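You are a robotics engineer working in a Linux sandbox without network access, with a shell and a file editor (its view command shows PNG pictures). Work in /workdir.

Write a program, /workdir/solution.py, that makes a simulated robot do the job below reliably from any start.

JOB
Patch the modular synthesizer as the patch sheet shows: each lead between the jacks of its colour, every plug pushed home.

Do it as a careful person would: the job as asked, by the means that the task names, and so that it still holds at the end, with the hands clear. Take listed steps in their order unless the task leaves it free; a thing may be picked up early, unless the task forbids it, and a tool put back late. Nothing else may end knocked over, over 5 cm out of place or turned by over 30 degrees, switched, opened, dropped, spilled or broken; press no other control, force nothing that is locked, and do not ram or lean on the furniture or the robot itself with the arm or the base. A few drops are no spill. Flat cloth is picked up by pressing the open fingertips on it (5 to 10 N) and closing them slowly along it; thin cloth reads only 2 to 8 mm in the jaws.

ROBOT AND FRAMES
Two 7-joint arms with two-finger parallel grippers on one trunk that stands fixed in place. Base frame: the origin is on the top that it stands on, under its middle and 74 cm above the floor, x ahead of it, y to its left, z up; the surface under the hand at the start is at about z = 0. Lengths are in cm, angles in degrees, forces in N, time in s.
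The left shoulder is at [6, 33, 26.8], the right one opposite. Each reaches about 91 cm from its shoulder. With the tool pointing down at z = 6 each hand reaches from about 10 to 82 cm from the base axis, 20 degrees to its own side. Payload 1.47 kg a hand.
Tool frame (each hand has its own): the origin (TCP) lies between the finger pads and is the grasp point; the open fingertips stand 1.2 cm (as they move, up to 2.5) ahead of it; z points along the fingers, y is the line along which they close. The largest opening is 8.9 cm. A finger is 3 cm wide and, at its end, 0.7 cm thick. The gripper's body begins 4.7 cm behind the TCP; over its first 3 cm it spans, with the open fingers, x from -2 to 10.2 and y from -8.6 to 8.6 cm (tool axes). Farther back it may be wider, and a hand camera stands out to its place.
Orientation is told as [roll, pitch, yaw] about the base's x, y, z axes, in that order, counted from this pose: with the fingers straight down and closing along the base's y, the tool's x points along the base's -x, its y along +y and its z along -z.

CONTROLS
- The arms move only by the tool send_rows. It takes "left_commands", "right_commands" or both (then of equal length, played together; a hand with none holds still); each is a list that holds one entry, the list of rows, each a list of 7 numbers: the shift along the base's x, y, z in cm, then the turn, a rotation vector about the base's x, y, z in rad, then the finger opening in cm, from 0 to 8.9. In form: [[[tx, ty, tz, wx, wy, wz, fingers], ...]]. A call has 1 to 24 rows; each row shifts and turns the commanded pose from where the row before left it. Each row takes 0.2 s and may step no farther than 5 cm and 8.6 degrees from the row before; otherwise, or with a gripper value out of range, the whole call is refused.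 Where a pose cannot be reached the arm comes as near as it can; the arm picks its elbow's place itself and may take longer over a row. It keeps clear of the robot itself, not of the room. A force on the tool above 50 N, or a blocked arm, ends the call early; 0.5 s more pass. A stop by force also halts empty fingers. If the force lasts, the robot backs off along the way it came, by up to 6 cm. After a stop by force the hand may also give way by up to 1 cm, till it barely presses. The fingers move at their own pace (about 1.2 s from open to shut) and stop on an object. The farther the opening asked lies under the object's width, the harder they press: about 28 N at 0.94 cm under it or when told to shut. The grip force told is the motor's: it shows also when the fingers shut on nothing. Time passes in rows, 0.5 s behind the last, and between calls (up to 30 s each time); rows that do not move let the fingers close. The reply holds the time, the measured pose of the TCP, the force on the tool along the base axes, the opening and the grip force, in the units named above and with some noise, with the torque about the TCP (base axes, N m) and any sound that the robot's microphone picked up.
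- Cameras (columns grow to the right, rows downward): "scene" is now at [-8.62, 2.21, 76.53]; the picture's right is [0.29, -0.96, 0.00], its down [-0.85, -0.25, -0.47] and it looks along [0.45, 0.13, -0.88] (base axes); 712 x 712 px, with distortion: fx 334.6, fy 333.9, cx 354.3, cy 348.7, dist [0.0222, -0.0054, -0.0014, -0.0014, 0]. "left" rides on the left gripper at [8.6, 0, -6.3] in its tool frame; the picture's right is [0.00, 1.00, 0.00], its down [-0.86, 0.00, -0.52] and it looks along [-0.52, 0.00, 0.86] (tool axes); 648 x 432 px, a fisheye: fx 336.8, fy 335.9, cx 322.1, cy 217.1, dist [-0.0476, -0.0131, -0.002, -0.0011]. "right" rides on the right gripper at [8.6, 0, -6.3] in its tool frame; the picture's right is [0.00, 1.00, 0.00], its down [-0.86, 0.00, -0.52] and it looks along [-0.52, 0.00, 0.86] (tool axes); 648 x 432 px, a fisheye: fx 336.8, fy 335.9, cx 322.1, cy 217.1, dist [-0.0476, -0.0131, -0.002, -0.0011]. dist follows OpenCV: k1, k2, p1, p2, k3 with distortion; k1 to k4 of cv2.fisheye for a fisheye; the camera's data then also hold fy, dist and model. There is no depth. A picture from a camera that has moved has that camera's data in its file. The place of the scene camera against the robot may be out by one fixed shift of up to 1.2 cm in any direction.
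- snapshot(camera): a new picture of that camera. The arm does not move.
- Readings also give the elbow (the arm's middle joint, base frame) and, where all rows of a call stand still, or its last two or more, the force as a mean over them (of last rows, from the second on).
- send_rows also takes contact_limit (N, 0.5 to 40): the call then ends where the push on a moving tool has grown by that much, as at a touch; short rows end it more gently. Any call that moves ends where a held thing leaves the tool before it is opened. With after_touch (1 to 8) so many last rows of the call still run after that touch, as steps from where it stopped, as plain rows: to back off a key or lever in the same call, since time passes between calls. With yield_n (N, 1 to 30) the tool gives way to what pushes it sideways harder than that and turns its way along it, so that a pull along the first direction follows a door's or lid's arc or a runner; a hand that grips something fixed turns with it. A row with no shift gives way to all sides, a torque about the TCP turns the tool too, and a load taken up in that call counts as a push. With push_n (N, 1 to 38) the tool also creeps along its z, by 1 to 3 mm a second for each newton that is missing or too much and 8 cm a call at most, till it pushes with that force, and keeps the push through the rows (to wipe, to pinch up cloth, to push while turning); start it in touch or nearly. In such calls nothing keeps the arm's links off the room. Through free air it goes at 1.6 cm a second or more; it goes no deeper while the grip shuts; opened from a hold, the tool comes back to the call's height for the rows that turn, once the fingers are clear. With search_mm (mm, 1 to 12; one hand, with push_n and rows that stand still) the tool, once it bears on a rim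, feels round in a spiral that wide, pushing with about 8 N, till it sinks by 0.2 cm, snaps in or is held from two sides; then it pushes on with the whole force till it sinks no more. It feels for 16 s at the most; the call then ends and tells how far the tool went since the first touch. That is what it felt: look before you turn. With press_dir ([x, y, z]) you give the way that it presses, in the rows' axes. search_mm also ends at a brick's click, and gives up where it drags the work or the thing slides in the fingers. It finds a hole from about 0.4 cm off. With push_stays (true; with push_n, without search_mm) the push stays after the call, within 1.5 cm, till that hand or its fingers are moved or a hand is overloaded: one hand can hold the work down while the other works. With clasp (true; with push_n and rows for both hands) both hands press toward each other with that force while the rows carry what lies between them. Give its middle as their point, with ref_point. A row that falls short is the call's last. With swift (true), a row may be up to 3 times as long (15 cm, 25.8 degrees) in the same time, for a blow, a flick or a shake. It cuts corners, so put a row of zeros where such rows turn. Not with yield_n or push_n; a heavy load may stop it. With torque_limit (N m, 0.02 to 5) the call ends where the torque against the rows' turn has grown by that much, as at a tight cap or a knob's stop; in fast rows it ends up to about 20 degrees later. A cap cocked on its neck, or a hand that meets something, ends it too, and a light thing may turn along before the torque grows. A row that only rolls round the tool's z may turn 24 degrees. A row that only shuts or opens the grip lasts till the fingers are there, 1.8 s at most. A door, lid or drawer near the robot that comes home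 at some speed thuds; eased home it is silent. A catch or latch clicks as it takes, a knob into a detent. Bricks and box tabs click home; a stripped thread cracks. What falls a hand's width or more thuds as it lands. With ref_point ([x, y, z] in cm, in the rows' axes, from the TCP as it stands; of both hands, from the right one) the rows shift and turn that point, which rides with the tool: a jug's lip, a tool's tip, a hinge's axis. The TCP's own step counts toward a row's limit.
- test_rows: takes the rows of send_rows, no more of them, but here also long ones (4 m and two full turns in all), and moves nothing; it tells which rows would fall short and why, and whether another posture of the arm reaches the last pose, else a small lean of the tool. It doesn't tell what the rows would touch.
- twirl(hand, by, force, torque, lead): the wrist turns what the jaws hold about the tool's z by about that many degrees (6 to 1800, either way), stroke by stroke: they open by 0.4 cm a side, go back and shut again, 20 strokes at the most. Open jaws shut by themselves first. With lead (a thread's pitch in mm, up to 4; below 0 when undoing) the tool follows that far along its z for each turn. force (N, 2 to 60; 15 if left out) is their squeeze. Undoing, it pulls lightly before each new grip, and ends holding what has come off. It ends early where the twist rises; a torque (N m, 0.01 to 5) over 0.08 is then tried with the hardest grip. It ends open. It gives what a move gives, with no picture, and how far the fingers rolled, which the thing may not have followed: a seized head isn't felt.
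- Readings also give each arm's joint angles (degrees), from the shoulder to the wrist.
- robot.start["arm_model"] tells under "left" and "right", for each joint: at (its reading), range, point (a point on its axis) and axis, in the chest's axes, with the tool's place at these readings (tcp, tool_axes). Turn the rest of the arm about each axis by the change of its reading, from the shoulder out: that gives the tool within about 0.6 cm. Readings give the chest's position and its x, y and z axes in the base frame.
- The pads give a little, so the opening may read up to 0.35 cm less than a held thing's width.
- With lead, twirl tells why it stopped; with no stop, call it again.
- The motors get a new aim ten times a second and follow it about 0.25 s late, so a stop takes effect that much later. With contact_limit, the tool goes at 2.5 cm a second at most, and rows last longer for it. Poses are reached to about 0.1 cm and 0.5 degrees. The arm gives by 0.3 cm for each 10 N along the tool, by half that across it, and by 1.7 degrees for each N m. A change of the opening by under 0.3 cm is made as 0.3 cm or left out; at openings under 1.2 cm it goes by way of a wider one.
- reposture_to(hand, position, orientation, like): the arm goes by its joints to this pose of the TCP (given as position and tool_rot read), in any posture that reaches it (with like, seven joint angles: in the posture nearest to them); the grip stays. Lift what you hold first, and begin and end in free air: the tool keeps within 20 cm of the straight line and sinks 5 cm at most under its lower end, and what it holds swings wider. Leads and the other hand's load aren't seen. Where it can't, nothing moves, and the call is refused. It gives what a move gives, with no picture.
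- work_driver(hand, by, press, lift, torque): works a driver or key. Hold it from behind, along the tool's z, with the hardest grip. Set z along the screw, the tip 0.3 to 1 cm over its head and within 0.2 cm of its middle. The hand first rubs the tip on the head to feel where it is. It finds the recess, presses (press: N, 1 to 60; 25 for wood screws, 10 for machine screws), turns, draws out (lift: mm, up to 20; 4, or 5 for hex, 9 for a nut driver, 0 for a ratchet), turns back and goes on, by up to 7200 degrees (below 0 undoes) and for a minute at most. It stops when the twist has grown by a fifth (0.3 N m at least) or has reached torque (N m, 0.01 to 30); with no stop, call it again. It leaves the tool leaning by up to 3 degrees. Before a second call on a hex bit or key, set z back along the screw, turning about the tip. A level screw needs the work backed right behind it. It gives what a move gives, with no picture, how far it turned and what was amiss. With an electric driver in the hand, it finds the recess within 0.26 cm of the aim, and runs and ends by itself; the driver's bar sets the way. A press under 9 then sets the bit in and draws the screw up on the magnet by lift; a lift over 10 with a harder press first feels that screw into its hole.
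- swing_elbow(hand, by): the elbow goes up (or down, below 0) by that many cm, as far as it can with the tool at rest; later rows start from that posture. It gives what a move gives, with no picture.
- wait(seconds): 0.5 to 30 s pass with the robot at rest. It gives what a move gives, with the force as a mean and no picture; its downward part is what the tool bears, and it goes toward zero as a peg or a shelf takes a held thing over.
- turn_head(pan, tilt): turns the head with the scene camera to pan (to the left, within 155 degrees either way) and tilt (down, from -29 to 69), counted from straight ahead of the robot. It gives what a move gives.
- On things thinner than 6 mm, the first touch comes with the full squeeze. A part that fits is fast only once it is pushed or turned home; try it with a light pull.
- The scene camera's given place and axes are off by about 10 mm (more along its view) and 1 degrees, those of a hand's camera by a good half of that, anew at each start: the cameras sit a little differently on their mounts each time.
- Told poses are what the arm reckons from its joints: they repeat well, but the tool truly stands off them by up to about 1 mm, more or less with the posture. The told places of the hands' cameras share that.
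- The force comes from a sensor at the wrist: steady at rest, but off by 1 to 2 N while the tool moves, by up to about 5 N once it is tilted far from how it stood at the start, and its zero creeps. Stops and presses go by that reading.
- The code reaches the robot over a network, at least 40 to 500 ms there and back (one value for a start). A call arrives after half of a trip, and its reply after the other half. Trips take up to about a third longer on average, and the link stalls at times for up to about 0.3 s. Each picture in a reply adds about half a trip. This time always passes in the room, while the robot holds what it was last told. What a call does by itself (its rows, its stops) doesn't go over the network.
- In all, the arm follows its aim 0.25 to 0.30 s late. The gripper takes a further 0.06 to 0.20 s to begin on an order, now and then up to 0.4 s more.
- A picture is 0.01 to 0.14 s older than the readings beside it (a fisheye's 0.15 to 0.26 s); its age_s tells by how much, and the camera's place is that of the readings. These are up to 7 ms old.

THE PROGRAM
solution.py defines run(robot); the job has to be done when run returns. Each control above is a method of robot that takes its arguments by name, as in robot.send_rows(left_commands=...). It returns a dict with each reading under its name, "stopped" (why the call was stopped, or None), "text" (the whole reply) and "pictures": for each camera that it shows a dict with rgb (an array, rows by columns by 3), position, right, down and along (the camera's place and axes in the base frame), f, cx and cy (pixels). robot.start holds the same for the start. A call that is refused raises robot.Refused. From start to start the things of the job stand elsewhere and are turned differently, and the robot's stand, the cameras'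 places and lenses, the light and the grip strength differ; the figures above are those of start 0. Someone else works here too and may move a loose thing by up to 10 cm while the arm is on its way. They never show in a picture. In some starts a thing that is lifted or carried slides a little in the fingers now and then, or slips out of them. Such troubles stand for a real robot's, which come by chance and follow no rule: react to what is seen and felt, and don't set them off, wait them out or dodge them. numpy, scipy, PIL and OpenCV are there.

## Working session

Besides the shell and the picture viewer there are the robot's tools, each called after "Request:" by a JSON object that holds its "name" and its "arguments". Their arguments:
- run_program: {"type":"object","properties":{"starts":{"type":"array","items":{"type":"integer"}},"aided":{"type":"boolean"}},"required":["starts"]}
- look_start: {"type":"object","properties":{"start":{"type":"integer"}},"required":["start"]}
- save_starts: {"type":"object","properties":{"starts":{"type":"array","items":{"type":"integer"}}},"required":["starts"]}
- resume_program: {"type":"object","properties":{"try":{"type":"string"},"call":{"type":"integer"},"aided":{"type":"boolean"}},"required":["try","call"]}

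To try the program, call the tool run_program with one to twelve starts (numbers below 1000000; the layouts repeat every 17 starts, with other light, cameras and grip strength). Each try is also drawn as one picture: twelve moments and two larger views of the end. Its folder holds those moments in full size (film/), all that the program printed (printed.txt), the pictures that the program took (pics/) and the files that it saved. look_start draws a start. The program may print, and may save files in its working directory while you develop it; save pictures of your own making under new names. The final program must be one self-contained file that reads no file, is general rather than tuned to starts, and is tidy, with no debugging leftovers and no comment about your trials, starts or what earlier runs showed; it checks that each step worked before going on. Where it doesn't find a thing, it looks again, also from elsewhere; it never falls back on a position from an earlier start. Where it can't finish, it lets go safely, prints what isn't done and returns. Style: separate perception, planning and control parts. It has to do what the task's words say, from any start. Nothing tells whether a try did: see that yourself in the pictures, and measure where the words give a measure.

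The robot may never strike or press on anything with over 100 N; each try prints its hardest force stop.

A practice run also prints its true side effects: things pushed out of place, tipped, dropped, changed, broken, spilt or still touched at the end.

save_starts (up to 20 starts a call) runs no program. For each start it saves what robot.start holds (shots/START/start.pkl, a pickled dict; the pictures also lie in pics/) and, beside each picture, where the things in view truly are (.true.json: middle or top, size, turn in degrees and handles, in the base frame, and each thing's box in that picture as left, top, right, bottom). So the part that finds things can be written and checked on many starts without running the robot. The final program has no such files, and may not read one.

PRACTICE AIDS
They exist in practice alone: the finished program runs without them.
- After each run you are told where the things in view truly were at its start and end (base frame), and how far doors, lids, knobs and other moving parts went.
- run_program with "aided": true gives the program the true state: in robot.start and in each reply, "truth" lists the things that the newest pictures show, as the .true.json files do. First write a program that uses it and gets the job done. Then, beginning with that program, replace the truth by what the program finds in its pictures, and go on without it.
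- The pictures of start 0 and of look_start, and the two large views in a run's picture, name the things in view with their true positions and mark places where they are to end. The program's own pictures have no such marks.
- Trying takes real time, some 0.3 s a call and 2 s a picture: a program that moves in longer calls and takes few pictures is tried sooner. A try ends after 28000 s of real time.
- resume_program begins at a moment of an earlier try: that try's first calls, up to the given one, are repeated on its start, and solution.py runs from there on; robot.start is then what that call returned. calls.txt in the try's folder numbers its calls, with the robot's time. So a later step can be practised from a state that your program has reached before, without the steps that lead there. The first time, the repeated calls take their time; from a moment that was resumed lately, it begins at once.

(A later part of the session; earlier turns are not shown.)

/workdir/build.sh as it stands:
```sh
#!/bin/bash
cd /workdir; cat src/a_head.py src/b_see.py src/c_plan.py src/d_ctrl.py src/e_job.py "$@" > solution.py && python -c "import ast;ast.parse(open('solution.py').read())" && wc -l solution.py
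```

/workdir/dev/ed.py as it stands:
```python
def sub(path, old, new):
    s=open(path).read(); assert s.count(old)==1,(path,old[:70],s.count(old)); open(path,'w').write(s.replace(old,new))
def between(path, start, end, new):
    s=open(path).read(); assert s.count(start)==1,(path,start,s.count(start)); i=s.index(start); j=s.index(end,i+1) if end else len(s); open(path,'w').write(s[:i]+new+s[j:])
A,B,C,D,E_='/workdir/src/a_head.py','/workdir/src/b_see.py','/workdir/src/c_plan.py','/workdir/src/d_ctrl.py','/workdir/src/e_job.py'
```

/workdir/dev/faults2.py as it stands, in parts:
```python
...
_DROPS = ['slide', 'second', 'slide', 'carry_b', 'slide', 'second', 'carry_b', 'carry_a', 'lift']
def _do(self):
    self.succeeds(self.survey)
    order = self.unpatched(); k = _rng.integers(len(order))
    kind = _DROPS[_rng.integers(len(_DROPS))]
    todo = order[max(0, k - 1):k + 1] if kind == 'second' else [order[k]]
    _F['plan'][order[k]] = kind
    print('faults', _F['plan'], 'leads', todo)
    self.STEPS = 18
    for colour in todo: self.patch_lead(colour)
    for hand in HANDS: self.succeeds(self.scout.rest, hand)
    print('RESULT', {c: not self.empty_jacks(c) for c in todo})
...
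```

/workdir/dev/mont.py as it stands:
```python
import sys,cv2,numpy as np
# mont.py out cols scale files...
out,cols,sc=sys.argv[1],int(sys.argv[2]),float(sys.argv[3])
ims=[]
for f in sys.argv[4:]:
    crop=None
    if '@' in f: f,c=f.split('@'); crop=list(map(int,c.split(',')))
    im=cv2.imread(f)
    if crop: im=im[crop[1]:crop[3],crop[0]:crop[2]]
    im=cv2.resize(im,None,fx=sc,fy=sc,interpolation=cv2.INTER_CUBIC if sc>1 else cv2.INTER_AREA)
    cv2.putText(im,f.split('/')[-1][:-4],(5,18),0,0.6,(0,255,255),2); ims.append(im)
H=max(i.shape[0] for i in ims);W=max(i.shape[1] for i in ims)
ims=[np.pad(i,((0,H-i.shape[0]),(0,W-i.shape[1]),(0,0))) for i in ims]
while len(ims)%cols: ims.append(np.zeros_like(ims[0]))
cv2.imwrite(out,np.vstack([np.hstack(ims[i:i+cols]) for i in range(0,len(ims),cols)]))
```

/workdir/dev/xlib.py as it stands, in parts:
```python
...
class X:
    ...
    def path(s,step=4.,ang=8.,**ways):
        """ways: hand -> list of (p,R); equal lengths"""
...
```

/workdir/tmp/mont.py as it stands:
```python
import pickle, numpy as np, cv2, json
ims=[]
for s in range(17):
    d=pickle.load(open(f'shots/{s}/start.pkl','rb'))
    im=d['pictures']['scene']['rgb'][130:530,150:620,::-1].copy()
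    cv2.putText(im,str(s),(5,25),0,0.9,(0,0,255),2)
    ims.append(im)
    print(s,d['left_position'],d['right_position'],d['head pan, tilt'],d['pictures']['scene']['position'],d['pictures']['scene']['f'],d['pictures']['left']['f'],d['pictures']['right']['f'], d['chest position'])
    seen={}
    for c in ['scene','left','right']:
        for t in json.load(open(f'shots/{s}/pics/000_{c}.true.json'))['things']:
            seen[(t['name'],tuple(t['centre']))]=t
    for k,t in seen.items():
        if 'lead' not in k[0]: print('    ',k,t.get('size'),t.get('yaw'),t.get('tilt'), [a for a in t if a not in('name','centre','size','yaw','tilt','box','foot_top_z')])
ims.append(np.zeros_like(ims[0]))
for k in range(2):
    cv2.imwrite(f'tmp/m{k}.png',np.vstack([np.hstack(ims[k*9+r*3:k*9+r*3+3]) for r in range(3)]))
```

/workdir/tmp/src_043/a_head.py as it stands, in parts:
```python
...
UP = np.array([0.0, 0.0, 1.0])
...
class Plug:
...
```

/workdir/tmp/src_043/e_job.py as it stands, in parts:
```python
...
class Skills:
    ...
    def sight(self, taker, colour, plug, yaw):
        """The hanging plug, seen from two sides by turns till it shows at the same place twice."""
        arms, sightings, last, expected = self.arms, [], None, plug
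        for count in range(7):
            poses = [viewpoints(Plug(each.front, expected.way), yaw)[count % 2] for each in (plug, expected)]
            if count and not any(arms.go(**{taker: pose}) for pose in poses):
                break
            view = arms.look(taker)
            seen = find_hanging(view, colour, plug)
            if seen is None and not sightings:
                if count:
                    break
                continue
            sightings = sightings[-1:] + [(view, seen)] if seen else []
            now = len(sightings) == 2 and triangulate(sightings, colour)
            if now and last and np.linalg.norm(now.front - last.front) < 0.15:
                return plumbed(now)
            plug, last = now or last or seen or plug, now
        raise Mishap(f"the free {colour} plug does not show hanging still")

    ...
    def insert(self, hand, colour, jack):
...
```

```bash
cd /workdir && P=runs/043_start184/pics; python dev/mont.py tmp/m.png 3 0.75 $P/053_right.png $P/056_right.png $P/062_right.png $P/069_left.png $P/071_left.png $P/077_left.png $P/086_left.png $P/097_left.png $P/105_left.png
```

```text
(no output)
```

View /workdir/tmp/m.png

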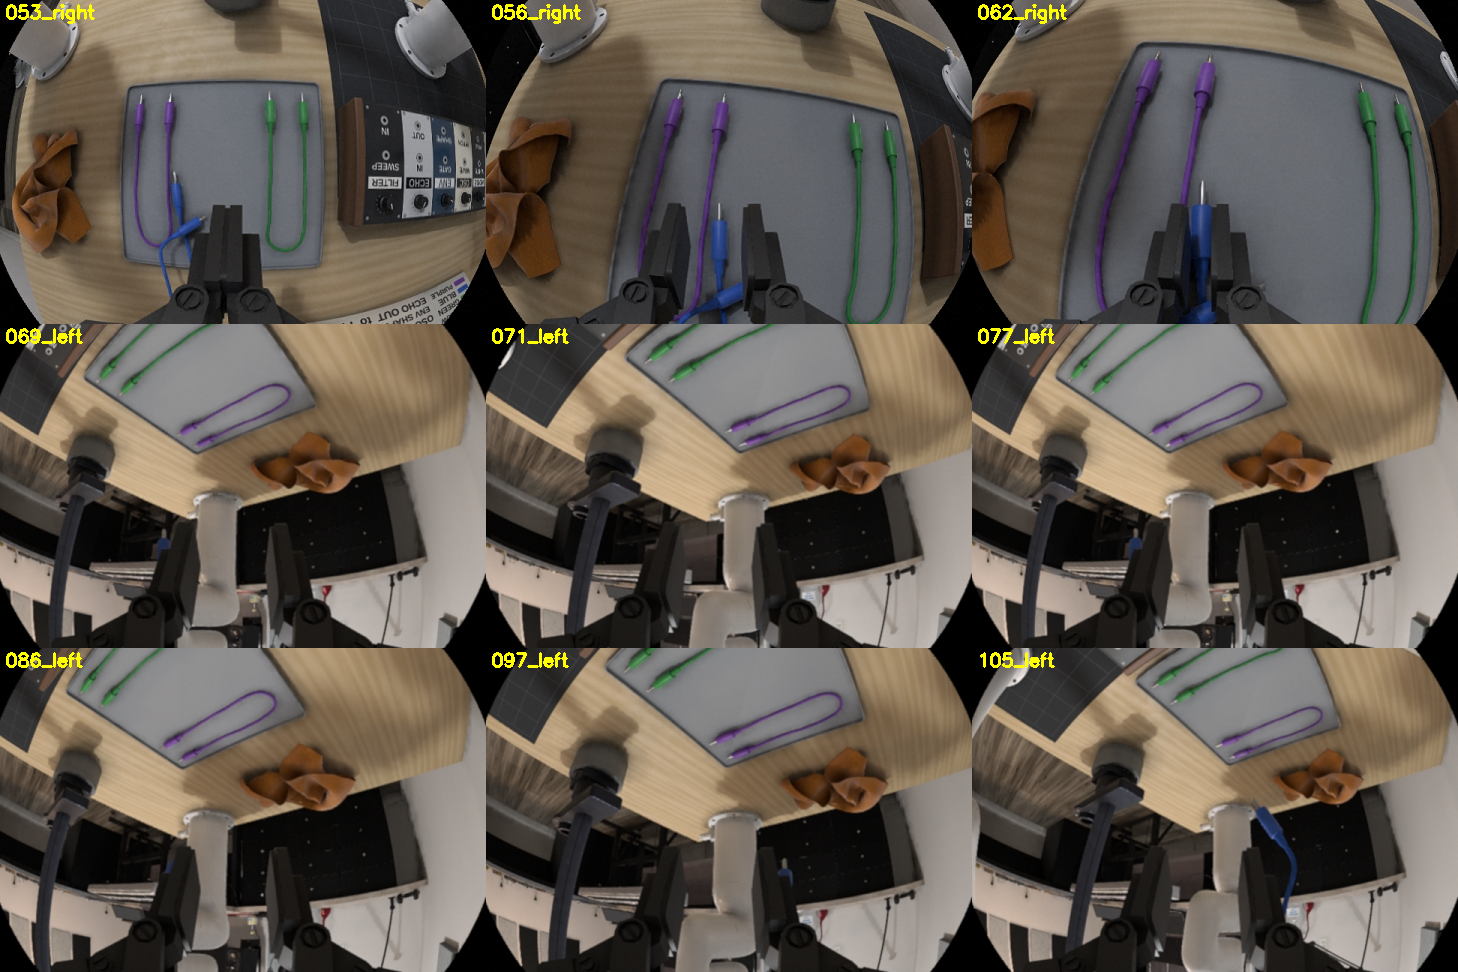

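```bash
cd /workdir && cat > tmp/e44.py <<'E'
import sys; sys.path.insert(0,'dev')
from ed import *
sub(E_,'''        """The hanging plug, seen from two sides by turns till it shows at the same place twice."""
        arms, sightings, last, expected = self.arms, [], None, plug
        for count in range(7):
''','''        """The hanging plug, seen from two sides by turns till it shows at the same place twice.

        While it does not show it is sought higher up, where a kinked cable would hold it."""
        arms, sightings, last, expected = self.arms, [], None, plug
        for count in range(9):
''')
sub(E_,'''                if count:
                    break
                continue
''','''                if count > 4:
                    break
                plug = Plug(plug.front + 3.5 * UP, plug.way)
                continue
''')
E
python tmp/e44.py && python - <<'E'
s=open('/workdir/dev/faults2.py').read()
s=s.replace("    kind = _DROPS[_rng.integers(len(_DROPS))]\n","    kind = _DROPS[_rng.integers(len(_DROPS))]\n    if kind != 'lift': kind = ['lift', 'hung'][_rng.integers(2)]\n")
open('/workdir/dev/faults2.py','w').write(s)
E
./build.sh dev/hook.py dev/faults2.py
```

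```text
2108 solution.py
```

Request:
{"name": "run_program", "arguments": {"starts": [184,187,188,189,190,191,193,194,196,197,199,201], "aided": true}}

```text
start 184: the program ran to its end; ended at 362 s after 202 calls; force stops 0; side effects: none; picture: runs/044_start184/film.png
truly, at the start (base frame, cm): red patch lead middle [30.4, 65.4, 0.8]; red plug middle [20.7, 67.5, 1.1], turned -90.0 degrees; red plug middle [20.7, 63.5, 1.1], turned -90.0 degrees; yellow patch lead middle [30.4, 57.5, 0.8]; yellow plug middle [20.7, 59.5, 1.1], turned -90.0 degrees; yellow plug middle [20.7, 55.5, 1.1], turned -90.0 degrees; green patch lead middle [30.4, 6.5, 0.8]; green plug middle [20.7, 8.5, 1.1], turned -90.0 degrees; green plug middle [20.7, 4.5, 1.1], turned -90.0 degrees; blue patch lead middle [30.4, -1.5, 0.8]; blue plug middle [20.6, 0.5, 1.1], turned -90.0 degrees; blue plug middle [20.6, -3.5, 1.1], turned -90.0 degrees; purple patch lead middle [30.4, -9.5, 0.8]; purple plug middle [20.6, -7.5, 1.1], turned -90.0 degrees; purple plug middle [20.6, -11.5, 1.1], turned -90.0 degrees; modular synthesizer middle [27.5, 31.0, 3.3], turned -92.0 degrees
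truly, at the end (base frame, cm): red patch lead middle [25.5, -3.5, 1.8]; red plug middle [29.6, -2.3, 1.3], turned 36.0 degrees; red plug middle [23.7, 3.3, 1.3], turned 109.0 degrees; green patch lead middle [30.4, 6.5, 0.8]; green plug middle [20.7, 8.5, 1.1], turned -90.0 degrees; green plug middle [20.6, 4.5, 1.1], turned -90.0 degrees; blue patch lead middle [30.4, -1.5, 0.8]; blue plug middle [20.6, 0.5, 1.1], turned -90.0 degrees; blue plug middle [20.6, -3.5, 1.1], turned -90.0 degrees; purple patch lead middle [30.4, -9.5, 0.8]; purple plug middle [20.6, -7.5, 1.1], turned -91.0 degrees; purple plug middle [20.6, -11.5, 1.1], turned -90.0 degrees; teal t-shirt middle [32.3, 83.2, 4.8], its own corners (two of the hem, then the upper outer ends) [[33.1, 73.8, 0.7], [30.4, 84.2, 0.6], [45.2, 75.1, 1.6], [26.3, 76.3, 0.5]], the middle of its top edge [35.5, 94.2, 0.9], 12% lying open; orange polishing cloth middle [31.1, -28.5, 1.7], its own corners [[24.6, -22.3, 0.1], [22.1, -29.9, 0.6], [39.2, -30.6, 0.1], [35.6, -19.4, 0.1]], 26% lying open; narrow lead tray middle [28.0, 61.5, 0.5], turned -90.0 degrees; t-shirt basket middle [34.5, 84.0, 4.3], turned 0.0 degrees
faults {'red': 'lift'} leads ['red']
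  [inject] red lift call 38
  [injected drop] left [ 25.74  63.4   24.11 -39.1   36.1 ] call 39
  [width after] 0.0
Mishap: the plug slipped out of the left hand
Mishap: the red plug did not snap in
Mishap: the red plug does not sit well in the left hand
Mishap: the left hand cannot get at the free red plug
Mishap: no place was found to hold the lead up
Mishap: no place was found to hold the lead up
Mishap: no place was found to hold the lead up
Mishap: no place was found to hold the lead up
RESULT {'red': False}
cpu 40.5 t 361.9

start 187: the program ran to its end; ended at 266 s after 126 calls; force stops 0; side effects: none; picture: runs/044_start187/film.png
truly, at the start (base frame, cm): red patch lead middle [30.4, 55.4, 0.8]; red plug middle [20.7, 57.5, 1.1], turned -90.0 degrees; red plug middle [20.7, 53.5, 1.1], turned -90.0 degrees; yellow patch lead middle [30.4, 47.5, 0.8]; yellow plug middle [20.7, 49.5, 1.1], turned -90.0 degrees; yellow plug middle [20.7, 45.5, 1.1], turned -90.0 degrees; green patch lead middle [29.2, -3.7, 0.8]; green plug middle [19.4, -1.9, 1.1], turned -89.0 degrees; green plug middle [19.5, -5.9, 1.1], turned -89.0 degrees; blue patch lead middle [29.3, -11.7, 0.8]; blue plug middle [19.6, -9.9, 1.1], turned -89.0 degrees; blue plug middle [19.7, -13.9, 1.1], turned -89.0 degrees; purple patch lead middle [29.5, -19.6, 0.8]; purple plug middle [19.8, -17.9, 1.1], turned -89.0 degrees; purple plug middle [19.9, -21.9, 1.1], turned -89.0 degrees; teal t-shirt middle [32.3, 73.2, 4.8], its own corners (two of the hem, then the upper outer ends) [[33.1, 63.8, 0.7], [30.4, 74.2, 0.6], [45.2, 65.1, 1.6], [26.3, 66.3, 0.5]], the middle of its top edge [35.5, 84.2, 0.9], 12% lying open
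truly, at the end (base frame, cm): red patch lead middle [30.4, 55.4, 0.8]; red plug middle [20.7, 57.5, 1.1], turned -90.0 degrees; red plug middle [20.7, 53.5, 1.1], turned -90.0 degrees; yellow patch lead middle [24.4, 28.9, 8.4]; yellow plug middle [21.8, 36.3, 6.4], turned 121.0 degrees; yellow plug middle [26.2, 19.8, 6.4], turned -162.0 degrees; green patch lead middle [29.2, -3.7, 0.8]; green plug middle [19.4, -1.9, 1.1], turned -89.0 degrees; green plug middle [19.5, -5.9, 1.1], turned -89.0 degrees; blue patch lead middle [29.3, -11.7, 0.8]; blue plug middle [19.6, -9.9, 1.1], turned -89.0 degrees; blue plug middle [19.7, -13.9, 1.1], turned -89.0 degrees; purple patch lead middle [29.5, -19.6, 0.8]; purple plug middle [19.8, -17.9, 1.1], turned -89.0 degrees; purple plug middle [19.9, -21.9, 1.1], turned -89.0 degrees; teal t-shirt middle [32.3, 73.2, 4.8], its own corners (two of the hem, then the upper outer ends) [[33.1, 63.8, 0.7], [30.4, 74.2, 0.6], [45.2, 65.1, 1.6], [26.3, 66.3, 0.5]], the middle of its top edge [35.5, 84.2, 0.9], 12% lying open
faults {'yellow': 'lift'} leads ['yellow']
  [inject] yellow lift call 38
  [injected drop] left [ 29.4   49.48  43.32 -91.1    5.  ] call 40
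  [width after] 0.0
Mishap: the plug slipped out of the left hand
Mishap: the left hand cannot get at the free yellow plug
RESULT {'yellow': True}
cpu 58.3 t 265.4

start 188: the program ran to its end; ended at 424 s after 163 calls; force stops 0; side effects: none; picture: runs/044_start188/film.png
truly, at the start (base frame, cm): red patch lead middle [26.5, 65.7, 0.8]; red plug middle [16.7, 67.4, 1.1], turned -88.0 degrees; red plug middle [16.8, 63.4, 1.1], turned -88.0 degrees; yellow patch lead middle [26.8, 57.8, 0.8]; yellow plug middle [17.0, 59.4, 1.1], turned -88.0 degrees; yellow plug middle [17.1, 55.4, 1.1], turned -88.0 degrees; green patch lead middle [24.5, 6.0, 0.8]; green plug middle [14.6, 7.5, 1.1], turned -87.0 degrees; green plug middle [14.8, 3.5, 1.1], turned -87.0 degrees; blue patch lead middle [24.8, -1.9, 0.8]; blue plug middle [15.0, -0.5, 1.1], turned -87.0 degrees; blue plug middle [15.3, -4.5, 1.1], turned -87.0 degrees; purple patch lead middle [25.3, -9.9, 0.8]; purple plug middle [15.5, -8.5, 1.1], turned -87.0 degrees; purple plug middle [15.7, -12.4, 1.1], turned -87.0 degrees; patch sheet middle [50.4, 27.6, 13.3], turned -96.0 degrees
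truly, at the end (base frame, cm): green patch lead middle [24.5, 6.2, 0.8]; green plug middle [14.7, 7.6, 1.1], turned -87.0 degrees; green plug middle [14.9, 3.6, 1.1], turned -87.0 degrees; blue patch lead middle [28.5, -6.4, 1.9]; blue plug middle [26.2, 0.1, 1.2], turned -32.0 degrees; blue plug middle [24.0, -2.3, 1.1], turned 64.0 degrees; purple patch lead middle [25.4, -9.8, 0.8]; purple plug middle [15.6, -8.4, 1.1], turned -87.0 degrees; purple plug middle [15.8, -12.3, 1.1], turned -87.0 degrees; teal t-shirt middle [27.3, 83.2, 4.8], its own corners (two of the hem, then the upper outer ends) [[28.1, 73.8, 0.7], [25.4, 84.2, 0.6], [40.2, 75.1, 1.6], [21.3, 76.3, 0.5]], the middle of its top edge [30.5, 94.2, 0.9], 12% lying open; orange polishing cloth middle [26.1, -28.5, 1.7], its own corners [[19.6, -22.3, 0.1], [17.1, -29.9, 0.6], [34.2, -30.6, 0.1], [30.6, -19.4, 0.1]], 26% lying open; t-shirt basket middle [29.5, 84.0, 4.3], turned 0.0 degrees; narrow lead tray middle [24.2, 61.7, 0.5], turned -88.0 degrees
faults {'blue': 'hung'} leads ['blue']
  [inject] blue hung call 39
  [injected drop] right [  33.04   -0.21   46.5  -200.2    -0.2 ] call 39
  [width after] 0.0
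Mishap: the plug slipped out of the right hand
Mishap: the blue plug is not where it was
Mishap: the blue plug is not where it was
Mishap: the blue plug is not where it was
Mishap: the left hand cannot get at the free blue plug
Mishap: no place was found to hold the lead up
Mishap: no place was found to hold the lead up
Mishap: no place was found to hold the lead up
Mishap: no place was found to hold the lead up
RESULT {'blue': False}
cpu 126.9 t 424.2

start 189: the program ran to its end; ended at 261 s after 129 calls; force stops 0; side effects: synth green lead is still touched; picture: runs/044_start189/film.png
truly, at the start (base frame, cm): red patch lead middle [25.4, 65.5, 0.8]; red plug middle [15.6, 67.5, 1.1], turned -90.0 degrees; red plug middle [15.6, 63.5, 1.1], turned -90.0 degrees; yellow patch lead middle [25.4, 57.5, 0.8]; yellow plug middle [15.6, 59.5, 1.1], turned -90.0 degrees; yellow plug middle [15.6, 55.5, 1.1], turned -90.0 degrees; green patch lead middle [22.5, 6.6, 0.8]; green plug middle [12.7, 8.2, 1.1], turned -87.0 degrees; green plug middle [12.9, 4.2, 1.1], turned -87.0 degrees; blue patch lead middle [22.9, -1.4, 0.8]; blue plug middle [13.1, 0.2, 1.1], turned -87.0 degrees; blue plug middle [13.3, -3.8, 1.1], turned -87.0 degrees; purple patch lead middle [23.3, -9.3, 0.8]; purple plug middle [13.5, -7.8, 1.1], turned -87.0 degrees; purple plug middle [13.6, -11.8, 1.1], turned -87.0 degrees; patch sheet middle [51.2, 30.5, 13.3], turned -94.0 degrees
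truly, at the end (base frame, cm): red patch lead middle [25.4, 65.5, 0.8]; red plug middle [15.6, 67.5, 1.1], turned -90.0 degrees; red plug middle [15.6, 63.5, 1.1], turned -90.0 degrees; yellow patch lead middle [25.4, 57.5, 0.8]; yellow plug middle [15.6, 59.5, 1.1], turned -90.0 degrees; yellow plug middle [15.6, 55.5, 1.1], turned -90.0 degrees; green patch lead middle [16.5, 31.4, 9.5]; green plug middle [20.3, 36.1, 6.5], turned -27.0 degrees; green plug middle [20.5, 25.0, 6.4], turned 148.0 degrees; blue patch lead middle [22.9, -1.4, 0.8]; blue plug middle [13.1, 0.2, 1.1], turned -87.0 degrees; blue plug middle [13.3, -3.8, 1.1], turned -87.0 degrees; purple patch lead middle [23.3, -9.3, 0.8]; purple plug middle [13.5, -7.8, 1.1], turned -87.0 degrees; purple plug middle [13.6, -11.8, 1.1], turned -87.0 degrees; teal t-shirt middle [27.2, 83.2, 4.8], its own corners (two of the hem, then the upper outer ends) [[28.1, 73.8, 0.7], [25.3, 84.2, 0.6], [40.2, 75.1, 1.6], [21.3, 76.3, 0.5]], the middle of its top edge [30.5, 94.2, 0.9], 12% lying open
faults {'green': 'hung'} leads ['green']
  [inject] green hung call 38
  [injected drop] right [  33.03    0.22   46.5  -200.3     0.1 ] call 38
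  [width after] 0.0
Mishap: the plug slipped out of the right hand
Mishap: the right hand cannot get at the free green plug
RESULT {'green': True}
cpu 31.7 t 260.9

start 190: the program ran to its end; ended at 259 s after 124 calls; force stops 0; side effects: none; picture: runs/044_start190/film.png
truly, at the start (base frame, cm): red patch lead middle [37.6, 60.9, 0.8]; red plug middle [27.8, 62.5, 1.1], turned -87.0 degrees; red plug middle [28.0, 58.5, 1.1], turned -87.0 degrees; yellow patch lead middle [38.0, 53.0, 0.8]; yellow plug middle [28.2, 54.5, 1.1], turned -87.0 degrees; yellow plug middle [28.3, 50.5, 1.1], turned -87.0 degrees; green patch lead middle [35.4, 1.5, 0.8]; green plug middle [25.6, 3.5, 1.1], turned -90.0 degrees; green plug middle [25.6, -0.5, 1.1], turned -90.0 degrees; blue patch lead middle [35.4, -6.5, 0.8]; blue plug middle [25.6, -4.5, 1.1], turned -90.0 degrees; blue plug middle [25.6, -8.5, 1.1], turned -90.0 degrees; purple patch lead middle [35.4, -14.5, 0.8]; purple plug middle [25.6, -12.5, 1.1], turned -90.0 degrees; purple plug middle [25.6, -16.5, 1.1], turned -90.0 degrees; patch sheet middle [61.5, 22.8, 13.3], turned -87.0 degrees
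truly, at the end (base frame, cm): red patch lead middle [37.6, 61.0, 0.8]; yellow patch lead middle [28.9, -0.3, 2.2]; yellow plug middle [31.2, -10.0, 1.2], turned 89.0 degrees; yellow plug middle [24.1, 2.8, 1.1], turned -108.0 degrees; green patch lead middle [35.3, 2.7, 0.8]; green plug middle [25.6, 5.0, 1.1], turned -88.0 degrees; green plug middle [25.5, 0.3, 1.1], turned -85.0 degrees; blue patch lead middle [35.4, -6.5, 0.8]; blue plug middle [25.7, -4.5, 1.1], turned -90.0 degrees; blue plug middle [25.7, -8.5, 1.1], turned -90.0 degrees; purple patch lead middle [35.4, -14.5, 0.8]; purple plug middle [25.7, -12.5, 1.1], turned -90.0 degrees; purple plug middle [25.7, -16.5, 1.1], turned -90.0 degrees; teal t-shirt middle [37.2, 78.2, 4.8], its own corners (two of the hem, then the upper outer ends) [[38.1, 68.8, 0.7], [35.3, 79.2, 0.6], [50.2, 70.1, 1.6], [31.3, 71.3, 0.5]], the middle of its top edge [40.5, 89.2, 0.9], 12% lying open; orange polishing cloth middle [36.1, -33.4, 1.7], its own corners [[29.7, -27.3, 0.1], [27.1, -34.9, 0.6], [44.2, -35.6, 0.1], [40.6, -24.4, 0.1]], 26% lying open; t-shirt basket middle [39.5, 79.0, 4.3], turned 0.0 degrees
faults {'yellow': 'lift'} leads ['yellow']
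  [inject] yellow lift call 39
  [injected drop] left [ 30.61  54.57  38.82 -34.3   12.6 ] call 40
  [width after] 0.0
Mishap: the plug slipped out of the left hand
Mishap: the free yellow plug does not show hanging still
Mishap: the right hand cannot get at the free yellow plug
Mishap: the left hand cannot get at the free yellow plug
Mishap: no place was found to hold the lead up
Mishap: no place was found to hold the lead up
Mishap: no place was found to hold the lead up
Mishap: no place was found to hold the lead up
RESULT {'yellow': False}
cpu 54.6 t 259.2

start 191: the program ran to its end; ended at 238 s after 119 calls; force stops 0; side effects: none; picture: runs/044_start191/film.png
truly, at the start (base frame, cm): red patch lead middle [25.4, 55.5, 0.8]; red plug middle [15.7, 57.5, 1.1], turned -90.0 degrees; red plug middle [15.7, 53.5, 1.1], turned -90.0 degrees; yellow patch lead middle [25.4, 47.5, 0.8]; yellow plug middle [15.7, 49.5, 1.1], turned -90.0 degrees; yellow plug middle [15.7, 45.5, 1.1], turned -90.0 degrees; green patch lead middle [24.9, -3.3, 0.8]; green plug middle [15.1, -1.6, 1.1], turned -88.0 degrees; green plug middle [15.2, -5.6, 1.1], turned -88.0 degrees; blue patch lead middle [25.1, -11.3, 0.8]; blue plug middle [15.4, -9.6, 1.1], turned -88.0 degrees; blue plug middle [15.5, -13.6, 1.1], turned -88.0 degrees; purple patch lead middle [25.4, -19.3, 0.8]; purple plug middle [15.6, -17.6, 1.1], turned -88.0 degrees; purple plug middle [15.7, -21.6, 1.1], turned -88.0 degrees; teal t-shirt middle [27.3, 73.2, 4.8], its own corners (two of the hem, then the upper outer ends) [[28.1, 63.8, 0.7], [25.4, 74.2, 0.6], [40.2, 65.1, 1.6], [21.3, 66.3, 0.5]], the middle of its top edge [30.5, 84.2, 0.9], 12% lying open
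truly, at the end (base frame, cm): red patch lead middle [25.4, 55.5, 0.8]; red plug middle [15.7, 57.5, 1.1], turned -90.0 degrees; red plug middle [15.7, 53.5, 1.1], turned -90.0 degrees; yellow patch lead middle [25.4, 47.5, 0.8]; yellow plug middle [15.7, 49.5, 1.1], turned -90.0 degrees; yellow plug middle [15.7, 45.5, 1.1], turned -90.0 degrees; green patch lead middle [16.5, 20.9, 8.9]; green plug middle [21.9, 25.3, 6.5], turned -126.0 degrees; green plug middle [21.1, 14.2, 6.4], turned 16.0 degrees; blue patch lead middle [25.1, -11.5, 0.8]; blue plug middle [15.4, -9.6, 1.1], turned -89.0 degrees; blue plug middle [15.5, -13.6, 1.1], turned -88.0 degrees; purple patch lead middle [25.4, -19.3, 0.8]; purple plug middle [15.6, -17.6, 1.1], turned -88.0 degrees; purple plug middle [15.7, -21.6, 1.1], turned -88.0 degrees; teal t-shirt middle [27.3, 73.2, 4.8], its own corners (two of the hem, then the upper outer ends) [[28.1, 63.8, 0.7], [25.4, 74.2, 0.6], [40.2, 65.1, 1.6], [21.3, 66.3, 0.5]], the middle of its top edge [30.5, 84.2, 0.9], 12% lying open
faults {'green': 'lift'} leads ['green']
  [inject] green lift call 35
  [injected drop] right [ 28.25  -5.56  41.41 -85.     8.2 ] call 36
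  [width after] 0.0
Mishap: the plug slipped out of the right hand
Mishap: the right hand cannot get at the free green plug
RESULT {'green': True}
cpu 28.4 t 238.3

start 193: the program ran to its end; ended at 334 s after 140 calls; force stops 0; side effects: none; picture: runs/044_start193/film.png
truly, at the start (base frame, cm): red patch lead middle [27.0, 65.7, 0.8]; red plug middle [17.2, 67.4, 1.1], turned -88.0 degrees; red plug middle [17.3, 63.4, 1.1], turned -88.0 degrees; yellow patch lead middle [27.2, 57.8, 0.8]; yellow plug middle [17.4, 59.4, 1.1], turned -88.0 degrees; yellow plug middle [17.6, 55.4, 1.1], turned -88.0 degrees; green patch lead middle [25.4, 6.5, 0.8]; green plug middle [15.6, 8.5, 1.1], turned -90.0 degrees; green plug middle [15.6, 4.5, 1.1], turned -90.0 degrees; blue patch lead middle [25.4, -1.5, 0.8]; blue plug middle [15.6, 0.5, 1.1], turned -90.0 degrees; blue plug middle [15.6, -3.5, 1.1], turned -90.0 degrees; purple patch lead middle [25.4, -9.5, 0.8]; purple plug middle [15.6, -7.5, 1.1], turned -90.0 degrees; purple plug middle [15.6, -11.5, 1.1], turned -90.0 degrees; wide lead tray middle [23.0, -1.5, 0.5], turned -90.0 degrees
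truly, at the end (base frame, cm): red patch lead middle [16.0, 39.3, 7.5]; red plug middle [16.9, 33.3, 6.4], turned -39.0 degrees; red plug middle [20.6, 44.5, 6.5], turned 114.0 degrees; yellow patch lead middle [27.3, 57.7, 0.8]; yellow plug middle [17.5, 59.1, 1.1], turned -86.0 degrees; yellow plug middle [17.6, 55.4, 1.1], turned -88.0 degrees; green patch lead middle [25.4, 6.5, 0.8]; green plug middle [15.6, 8.5, 1.1], turned -90.0 degrees; green plug middle [15.6, 4.5, 1.1], turned -90.0 degrees; blue patch lead middle [25.4, -1.5, 0.8]; blue plug middle [15.6, 0.5, 1.1], turned -90.0 degrees; blue plug middle [15.6, -3.5, 1.1], turned -90.0 degrees; purple patch lead middle [25.4, -9.5, 0.8]; purple plug middle [15.6, -7.5, 1.1], turned -90.0 degrees; purple plug middle [15.6, -11.5, 1.1], turned -90.0 degrees; teal t-shirt middle [27.2, 83.2, 4.8], its own corners (two of the hem, then the upper outer ends) [[28.1, 73.8, 0.7], [25.3, 84.2, 0.6], [40.2, 75.1, 1.6], [21.3, 76.3, 0.5]], the middle of its top edge [30.5, 94.2, 0.9], 12% lying open
faults {'red': 'lift'} leads ['red']
  [inject] red lift call 39
  [injected drop] left [ 23.04  63.5   21.57 -30.5   39.9 ] call 41
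  [width after] 0.0
Mishap: the plug slipped out of the left hand
Mishap: the plug slipped out of the left hand
Mishap: the left hand cannot get at the free red plug
RESULT {'red': True}
cpu 52.5 t 333.9

start 194: the program crashed; ended at 26 s after 15 calls; force stops 0; side effects: none; picture: runs/044_start194/film.png
truly, at the start (base frame, cm): red patch lead middle [29.6, 60.7, 0.8]; red plug middle [19.8, 62.5, 1.1], turned -89.0 degrees; red plug middle [19.9, 58.5, 1.1], turned -89.0 degrees; yellow patch lead middle [29.7, 52.7, 0.8]; yellow plug middle [20.0, 54.5, 1.1], turned -89.0 degrees; yellow plug middle [20.1, 50.5, 1.1], turned -89.0 degrees; green patch lead middle [30.4, 1.5, 0.8]; green plug middle [20.7, 3.5, 1.1], turned -90.0 degrees; green plug middle [20.6, -0.5, 1.1], turned -90.0 degrees; blue patch lead middle [30.4, -6.5, 0.8]; blue plug middle [20.6, -4.5, 1.1], turned -90.0 degrees; blue plug middle [20.6, -8.5, 1.1], turned -90.0 degrees; purple patch lead middle [30.4, -14.5, 0.8]; purple plug middle [20.6, -12.5, 1.1], turned -90.0 degrees; purple plug middle [20.6, -16.5, 1.1], turned -90.0 degrees; teal t-shirt middle [32.3, 78.2, 4.8], its own corners (two of the hem, then the upper outer ends) [[33.1, 68.8, 0.7], [30.4, 79.2, 0.6], [45.2, 70.1, 1.6], [26.3, 71.3, 0.5]], the middle of its top edge [35.5, 89.2, 0.9], 12% lying open
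truly, at the end (base frame, cm): red patch lead middle [29.6, 60.7, 0.8]; red plug middle [19.8, 62.5, 1.1], turned -89.0 degrees; red plug middle [19.9, 58.5, 1.1], turned -89.0 degrees; yellow patch lead middle [29.7, 52.7, 0.8]; yellow plug middle [20.0, 54.5, 1.1], turned -89.0 degrees; yellow plug middle [20.1, 50.5, 1.1], turned -89.0 degrees; green patch lead middle [30.4, 1.5, 0.8]; green plug middle [20.7, 3.5, 1.1], turned -90.0 degrees; green plug middle [20.6, -0.5, 1.1], turned -90.0 degrees; blue patch lead middle [30.4, -6.5, 0.8]; blue plug middle [20.6, -4.5, 1.1], turned -90.0 degrees; blue plug middle [20.6, -8.5, 1.1], turned -90.0 degrees; purple patch lead middle [30.4, -14.5, 0.8]; purple plug middle [20.6, -12.5, 1.1], turned -90.0 degrees; purple plug middle [20.6, -16.5, 1.1], turned -90.0 degrees; modular synthesizer middle [25.7, 27.1, 3.3], turned -88.0 degrees
Mishap: the right camera could not be calibrated
cpu 8.4 t 25.8
Traceback (most recent call last):
  File "solution.py", line 2108, in run
    _run2(robot)
    ~~~~~^^^^^^^
  File "solution.py", line 2036, in run
    try: _run(_R)
         ~~~~^^^^
  File "solution.py", line 1981, in run
    Job(robot).do()
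    ~~~~~~~~~~~~~^^
  File "solution.py", line 2094, in _do
    order = self.unpatched(); k = _rng.integers(len(order))
                                  ~~~~~~~~~~~~~^^^^^^^^^^^^
  File "numpy/random/_generator.pyx", line 677, in numpy.random._generator.Generator.integers
  File "numpy/random/_bounded_integers.pyx", line 1334, in numpy.random._bounded_integers._rand_int64
ValueError: high <= 0

start 196: the program ran to its end; ended at 358 s after 178 calls; force stops 0; side effects: none; picture: runs/044_start196/film.png
truly, at the start (base frame, cm): red patch lead middle [35.4, 60.4, 0.8]; red plug middle [25.7, 62.5, 1.1], turned -90.0 degrees; red plug middle [25.7, 58.5, 1.1], turned -90.0 degrees; yellow patch lead middle [35.4, 52.5, 0.8]; yellow plug middle [25.7, 54.5, 1.1], turned -90.0 degrees; yellow plug middle [25.7, 50.5, 1.1], turned -90.0 degrees; green patch lead middle [35.5, -0.9, 0.8]; green plug middle [26.1, 2.4, 1.1], turned -98.0 degrees; green plug middle [25.5, -1.5, 1.1], turned -98.0 degrees; blue patch lead middle [34.3, -8.8, 0.8]; blue plug middle [25.0, -5.5, 1.1], turned -98.0 degrees; blue plug middle [24.4, -9.5, 1.1], turned -98.0 degrees; purple patch lead middle [33.2, -16.7, 0.8]; purple plug middle [23.9, -13.4, 1.1], turned -98.0 degrees; purple plug middle [23.3, -17.4, 1.1], turned -98.0 degrees; wide lead tray middle [32.0, -8.5, 0.5], turned -98.0 degrees
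truly, at the end (base frame, cm): red patch lead middle [35.4, 60.4, 0.8]; yellow plug middle [25.7, 54.5, 1.1], turned -90.0 degrees; yellow plug middle [25.7, 50.5, 1.1], turned -90.0 degrees; green patch lead middle [35.4, -0.9, 0.8]; green plug middle [26.1, 2.5, 1.1], turned -98.0 degrees; green plug middle [25.5, -1.4, 1.1], turned -97.0 degrees; blue patch lead middle [24.2, 16.1, 8.5]; blue plug middle [27.2, 24.1, 6.4], turned 96.0 degrees; blue plug middle [30.0, 12.6, 6.4], turned -91.0 degrees; purple patch lead middle [33.2, -16.7, 0.8]; purple plug middle [23.9, -13.4, 1.1], turned -98.0 degrees; purple plug middle [23.3, -17.4, 1.1], turned -98.0 degrees; teal t-shirt middle [37.3, 78.2, 4.8], its own corners (two of the hem, then the upper outer ends) [[38.1, 68.8, 0.7], [35.4, 79.2, 0.6], [50.2, 70.1, 1.6], [31.3, 71.3, 0.5]], the middle of its top edge [40.5, 89.2, 0.9], 12% lying open; orange polishing cloth middle [36.1, -33.5, 1.7], its own corners [[29.6, -27.3, 0.1], [27.1, -34.9, 0.6], [44.2, -35.6, 0.1], [40.6, -24.4, 0.1]], 26% lying open; t-shirt basket middle [39.5, 79.0, 4.3], turned 0.0 degrees; narrow lead tray middle [33.0, 56.5, 0.5], turned -90.0 degrees
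faults {'blue': 'hung'} leads ['blue']
  [inject] blue hung call 39
  [injected drop] right [  33.07   -6.4    46.5  -200.1    -0.2 ] call 39
  [width after] 0.0
Mishap: the plug slipped out of the right hand
Mishap: the right hand missed the blue plug
Mishap: the right hand missed the blue plug
Mishap: the blue plug is not where it was
Mishap: the left hand cannot get at the free blue plug
Mishap: the right hand cannot get at the free blue plug
RESULT {'blue': True}
cpu 51.4 t 358.3

start 197: the program ran to its end; ended at 295 s after 140 calls; force stops 0; side effects: none; picture: runs/044_start197/film.png
truly, at the start (base frame, cm): red patch lead middle [35.4, 65.4, 0.8]; red plug middle [25.7, 67.5, 1.1], turned -90.0 degrees; red plug middle [25.7, 63.5, 1.1], turned -90.0 degrees; yellow patch lead middle [35.4, 57.5, 0.8]; yellow plug middle [25.7, 59.5, 1.1], turned -90.0 degrees; yellow plug middle [25.7, 55.5, 1.1], turned -90.0 degrees; green patch lead middle [35.4, 6.5, 0.8]; green plug middle [25.7, 8.5, 1.1], turned -90.0 degrees; green plug middle [25.7, 4.5, 1.1], turned -90.0 degrees; blue patch lead middle [35.4, -1.5, 0.8]; blue plug middle [25.6, 0.5, 1.1], turned -90.0 degrees; blue plug middle [25.6, -3.5, 1.1], turned -90.0 degrees; purple patch lead middle [35.4, -9.5, 0.8]; purple plug middle [25.6, -7.5, 1.1], turned -90.0 degrees; purple plug middle [25.6, -11.5, 1.1], turned -90.0 degrees; wide lead tray middle [33.0, -1.5, 0.5], turned -90.0 degrees
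truly, at the end (base frame, cm): red patch lead middle [25.1, 39.6, 9.9]; red plug middle [30.2, 44.6, 6.4], turned -69.0 degrees; red plug middle [26.4, 33.4, 6.4], turned 53.0 degrees; yellow patch lead middle [35.4, 57.6, 0.8]; yellow plug middle [25.7, 59.5, 1.1], turned -89.0 degrees; yellow plug middle [25.6, 55.6, 1.1], turned -89.0 degrees; green patch lead middle [35.4, 6.5, 0.8]; green plug middle [25.7, 8.5, 1.1], turned -90.0 degrees; green plug middle [25.7, 4.5, 1.1], turned -90.0 degrees; blue patch lead middle [35.4, -1.5, 0.8]; blue plug middle [25.6, 0.5, 1.1], turned -90.0 degrees; blue plug middle [25.6, -3.5, 1.1], turned -90.0 degrees; purple patch lead middle [35.4, -9.5, 0.8]; purple plug middle [25.6, -7.5, 1.1], turned -90.0 degrees; purple plug middle [25.6, -11.5, 1.1], turned -90.0 degrees; orange polishing cloth middle [36.1, -28.5, 1.7], its own corners [[29.6, -22.3, 0.1], [27.1, -29.9, 0.6], [44.2, -30.6, 0.1], [40.6, -19.4, 0.1]], 26% lying open
faults {'red': 'lift'} leads ['red']
  [inject] red lift call 44
  [injected drop] left [ 29.74  63.51  40.53 -73.4    9.3 ] call 45
  [width after] 0.0
Mishap: the plug slipped out of the left hand
Mishap: the right hand cannot get at the free red plug
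Mishap: the left hand cannot get at the free red plug
RESULT {'red': True}
cpu 68.2 t 295.4

start 199: the program ran to its end; ended at 282 s after 122 calls; force stops 0; side effects: none; picture: runs/044_start199/film.png
truly, at the start (base frame, cm): red patch lead middle [30.4, 55.4, 0.8]; red plug middle [20.7, 57.5, 1.1], turned -90.0 degrees; red plug middle [20.7, 53.5, 1.1], turned -90.0 degrees; yellow patch lead middle [30.4, 47.5, 0.8]; yellow plug middle [20.7, 49.5, 1.1], turned -90.0 degrees; yellow plug middle [20.7, 45.5, 1.1], turned -90.0 degrees; green patch lead middle [31.0, -5.0, 0.8]; green plug middle [21.4, -2.2, 1.1], turned -95.0 degrees; green plug middle [21.1, -6.2, 1.1], turned -95.0 degrees; blue patch lead middle [30.2, -13.0, 0.8]; blue plug middle [20.7, -10.2, 1.1], turned -95.0 degrees; blue plug middle [20.4, -14.2, 1.1], turned -95.0 degrees; purple patch lead middle [29.6, -20.9, 0.8]; purple plug middle [20.0, -18.1, 1.1], turned -95.0 degrees; purple plug middle [19.7, -22.1, 1.1], turned -95.0 degrees; teal t-shirt middle [32.3, 73.2, 4.8], its own corners (two of the hem, then the upper outer ends) [[33.1, 63.8, 0.7], [30.4, 74.2, 0.6], [45.2, 65.1, 1.6], [26.3, 66.3, 0.5]], the middle of its top edge [35.5, 84.2, 0.9], 12% lying open
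truly, at the end (base frame, cm): green patch lead middle [31.0, -5.0, 0.8]; green plug middle [21.4, -2.2, 1.1], turned -95.0 degrees; green plug middle [21.1, -6.2, 1.1], turned -95.0 degrees; blue patch lead middle [30.2, -13.0, 0.8]; blue plug middle [20.7, -10.2, 1.1], turned -95.0 degrees; blue plug middle [20.4, -14.2, 1.1], turned -95.0 degrees; purple patch lead middle [19.3, 11.8, 10.1]; purple plug middle [21.9, 9.2, 6.4], turned 173.0 degrees; purple plug middle [21.9, 14.8, 6.5], turned -171.0 degrees; teal t-shirt middle [32.3, 73.2, 4.8], its own corners (two of the hem, then the upper outer ends) [[33.1, 63.8, 0.7], [30.4, 74.2, 0.6], [45.2, 65.1, 1.6], [26.3, 66.3, 0.5]], the middle of its top edge [35.5, 84.2, 0.9], 12% lying open; orange polishing cloth middle [31.1, -38.5, 1.7], its own corners [[24.6, -32.3, 0.1], [22.1, -39.9, 0.6], [39.2, -40.6, 0.1], [35.6, -29.4, 0.1]], 26% lying open; t-shirt basket middle [34.5, 74.0, 4.3], turned 0.0 degrees; wide lead tray middle [27.9, -12.8, 0.5], turned -95.0 degrees
faults {'purple': 'lift'} leads ['purple']
  [inject] purple lift call 36
  [injected drop] right [ 28.91 -18.33  40.98 -88.1    9.  ] call 37
  [width after] 0.0
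Mishap: the plug slipped out of the right hand
Mishap: the right hand cannot get at the free purple plug
RESULT {'purple': True}
cpu 28.1 t 281.4

start 201: the program ran to its end; ended at 700 s after 282 calls; force stops 0; side effects: none; picture: runs/044_start201/film.png
truly, at the start (base frame, cm): red patch lead middle [30.4, 65.4, 0.8]; red plug middle [20.7, 67.5, 1.1], turned -90.0 degrees; red plug middle [20.7, 63.5, 1.1], turned -90.0 degrees; yellow patch lead middle [30.4, 57.5, 0.8]; yellow plug middle [20.7, 59.5, 1.1], turned -90.0 degrees; yellow plug middle [20.7, 55.5, 1.1], turned -90.0 degrees; green patch lead middle [30.4, 6.5, 0.8]; green plug middle [20.7, 8.5, 1.1], turned -90.0 degrees; green plug middle [20.7, 4.5, 1.1], turned -90.0 degrees; blue patch lead middle [30.4, -1.5, 0.8]; blue plug middle [20.6, 0.5, 1.1], turned -90.0 degrees; blue plug middle [20.6, -3.5, 1.1], turned -90.0 degrees; purple patch lead middle [30.4, -9.5, 0.8]; purple plug middle [20.6, -7.5, 1.1], turned -90.0 degrees; purple plug middle [20.6, -11.5, 1.1], turned -90.0 degrees; modular synthesizer middle [27.5, 31.0, 3.3], turned -92.0 degrees
truly, at the end (base frame, cm): red patch lead middle [30.4, 65.4, 0.8]; yellow patch lead middle [30.4, 57.5, 0.8]; green patch lead middle [20.7, 3.5, 2.1]; green plug middle [23.5, 7.1, 1.1], turned -173.0 degrees; green plug middle [24.4, -2.7, 1.3], turned 104.0 degrees; blue patch lead middle [30.4, -1.4, 0.8]; blue plug middle [20.7, 1.0, 1.1], turned -90.0 degrees; blue plug middle [20.7, -3.6, 1.1], turned -90.0 degrees; purple patch lead middle [30.4, -9.5, 0.8]; purple plug middle [20.6, -7.5, 1.1], turned -90.0 degrees; purple plug middle [20.6, -11.5, 1.1], turned -90.0 degrees; teal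 t-shirt middle [32.3, 83.2, 4.8], its own corners (two of the hem, then the upper outer ends) [[33.1, 73.8, 0.7], [30.4, 84.2, 0.6], [45.2, 75.1, 1.6], [26.3, 76.3, 0.5]], the middle of its top edge [35.5, 94.2, 0.9], 12% lying open; orange polishing cloth middle [31.1, -28.5, 1.7], its own corners [[24.6, -22.3, 0.1], [22.1, -29.9, 0.6], [39.2, -30.6, 0.1], [35.6, -19.4, 0.1]], 26% lying open; narrow lead tray middle [28.0, 61.5, 0.5], turned -90.0 degrees; t-shirt basket middle [34.5, 84.0, 4.3], turned 0.0 degrees
faults {'green': 'lift'} leads ['green']
  [inject] green lift call 35
  [injected drop] right [ 25.35   4.55  21.63 -32.5   40.2 ] call 36
  [width after] 0.0
Mishap: the plug slipped out of the right hand
Mishap: the green plug did not snap in
Mishap: the free green plug does not show hanging still
Mishap: the free green plug does not show hanging still
Mishap: the free green plug does not show hanging still
Mishap: the free green plug does not show hanging still
Mishap: the right hand cannot get at the free green plug
RESULT {'green': False}
cpu 257.5 t 700.1
```

```bash
cd /workdir; python dev/notes.py runs/044_start194 0 20 | cut -c1-250; P=runs/044_start194/pics; ls $P/*.png; python dev/mont.py tmp/m.png 3 0.75 $(ls $P/*.png | tail -6)
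```

```text
0 15 t0+26 survey () -> Mishap('the right camera could not be calibrated')
0 4 t0+5 find_synth () -> None
4 4 t5+0 find_panel () -> Pa[22.82 28.15  5.3 ]2.0
4 7 t5+4 read_sheet () -> {'red': [(0, 0), (2, 1)], 'yellow': [(0, 1), (3, 0)], 'green': [(2, 0), (4, 0)], 'blue': [(3, 1), (5, 0)], 'purple': [(4, 1), (5, 1)]}
7 15 t10+16 calibrate (,right) -> Mishap('the right camera could not be calibrated')
7 15 t10+16 calibration_views (,right) -> (,,,)
runs/044_start194/pics/000_left.png
runs/044_start194/pics/000_right.png
runs/044_start194/pics/000_scene.png
runs/044_start194/pics/005_right.png
runs/044_start194/pics/008_right.png
runs/044_start194/pics/011_right.png
runs/044_start194/pics/013_right.png
runs/044_start194/pics/016_right.png
runs/044_start194/pics/018_right.png
```

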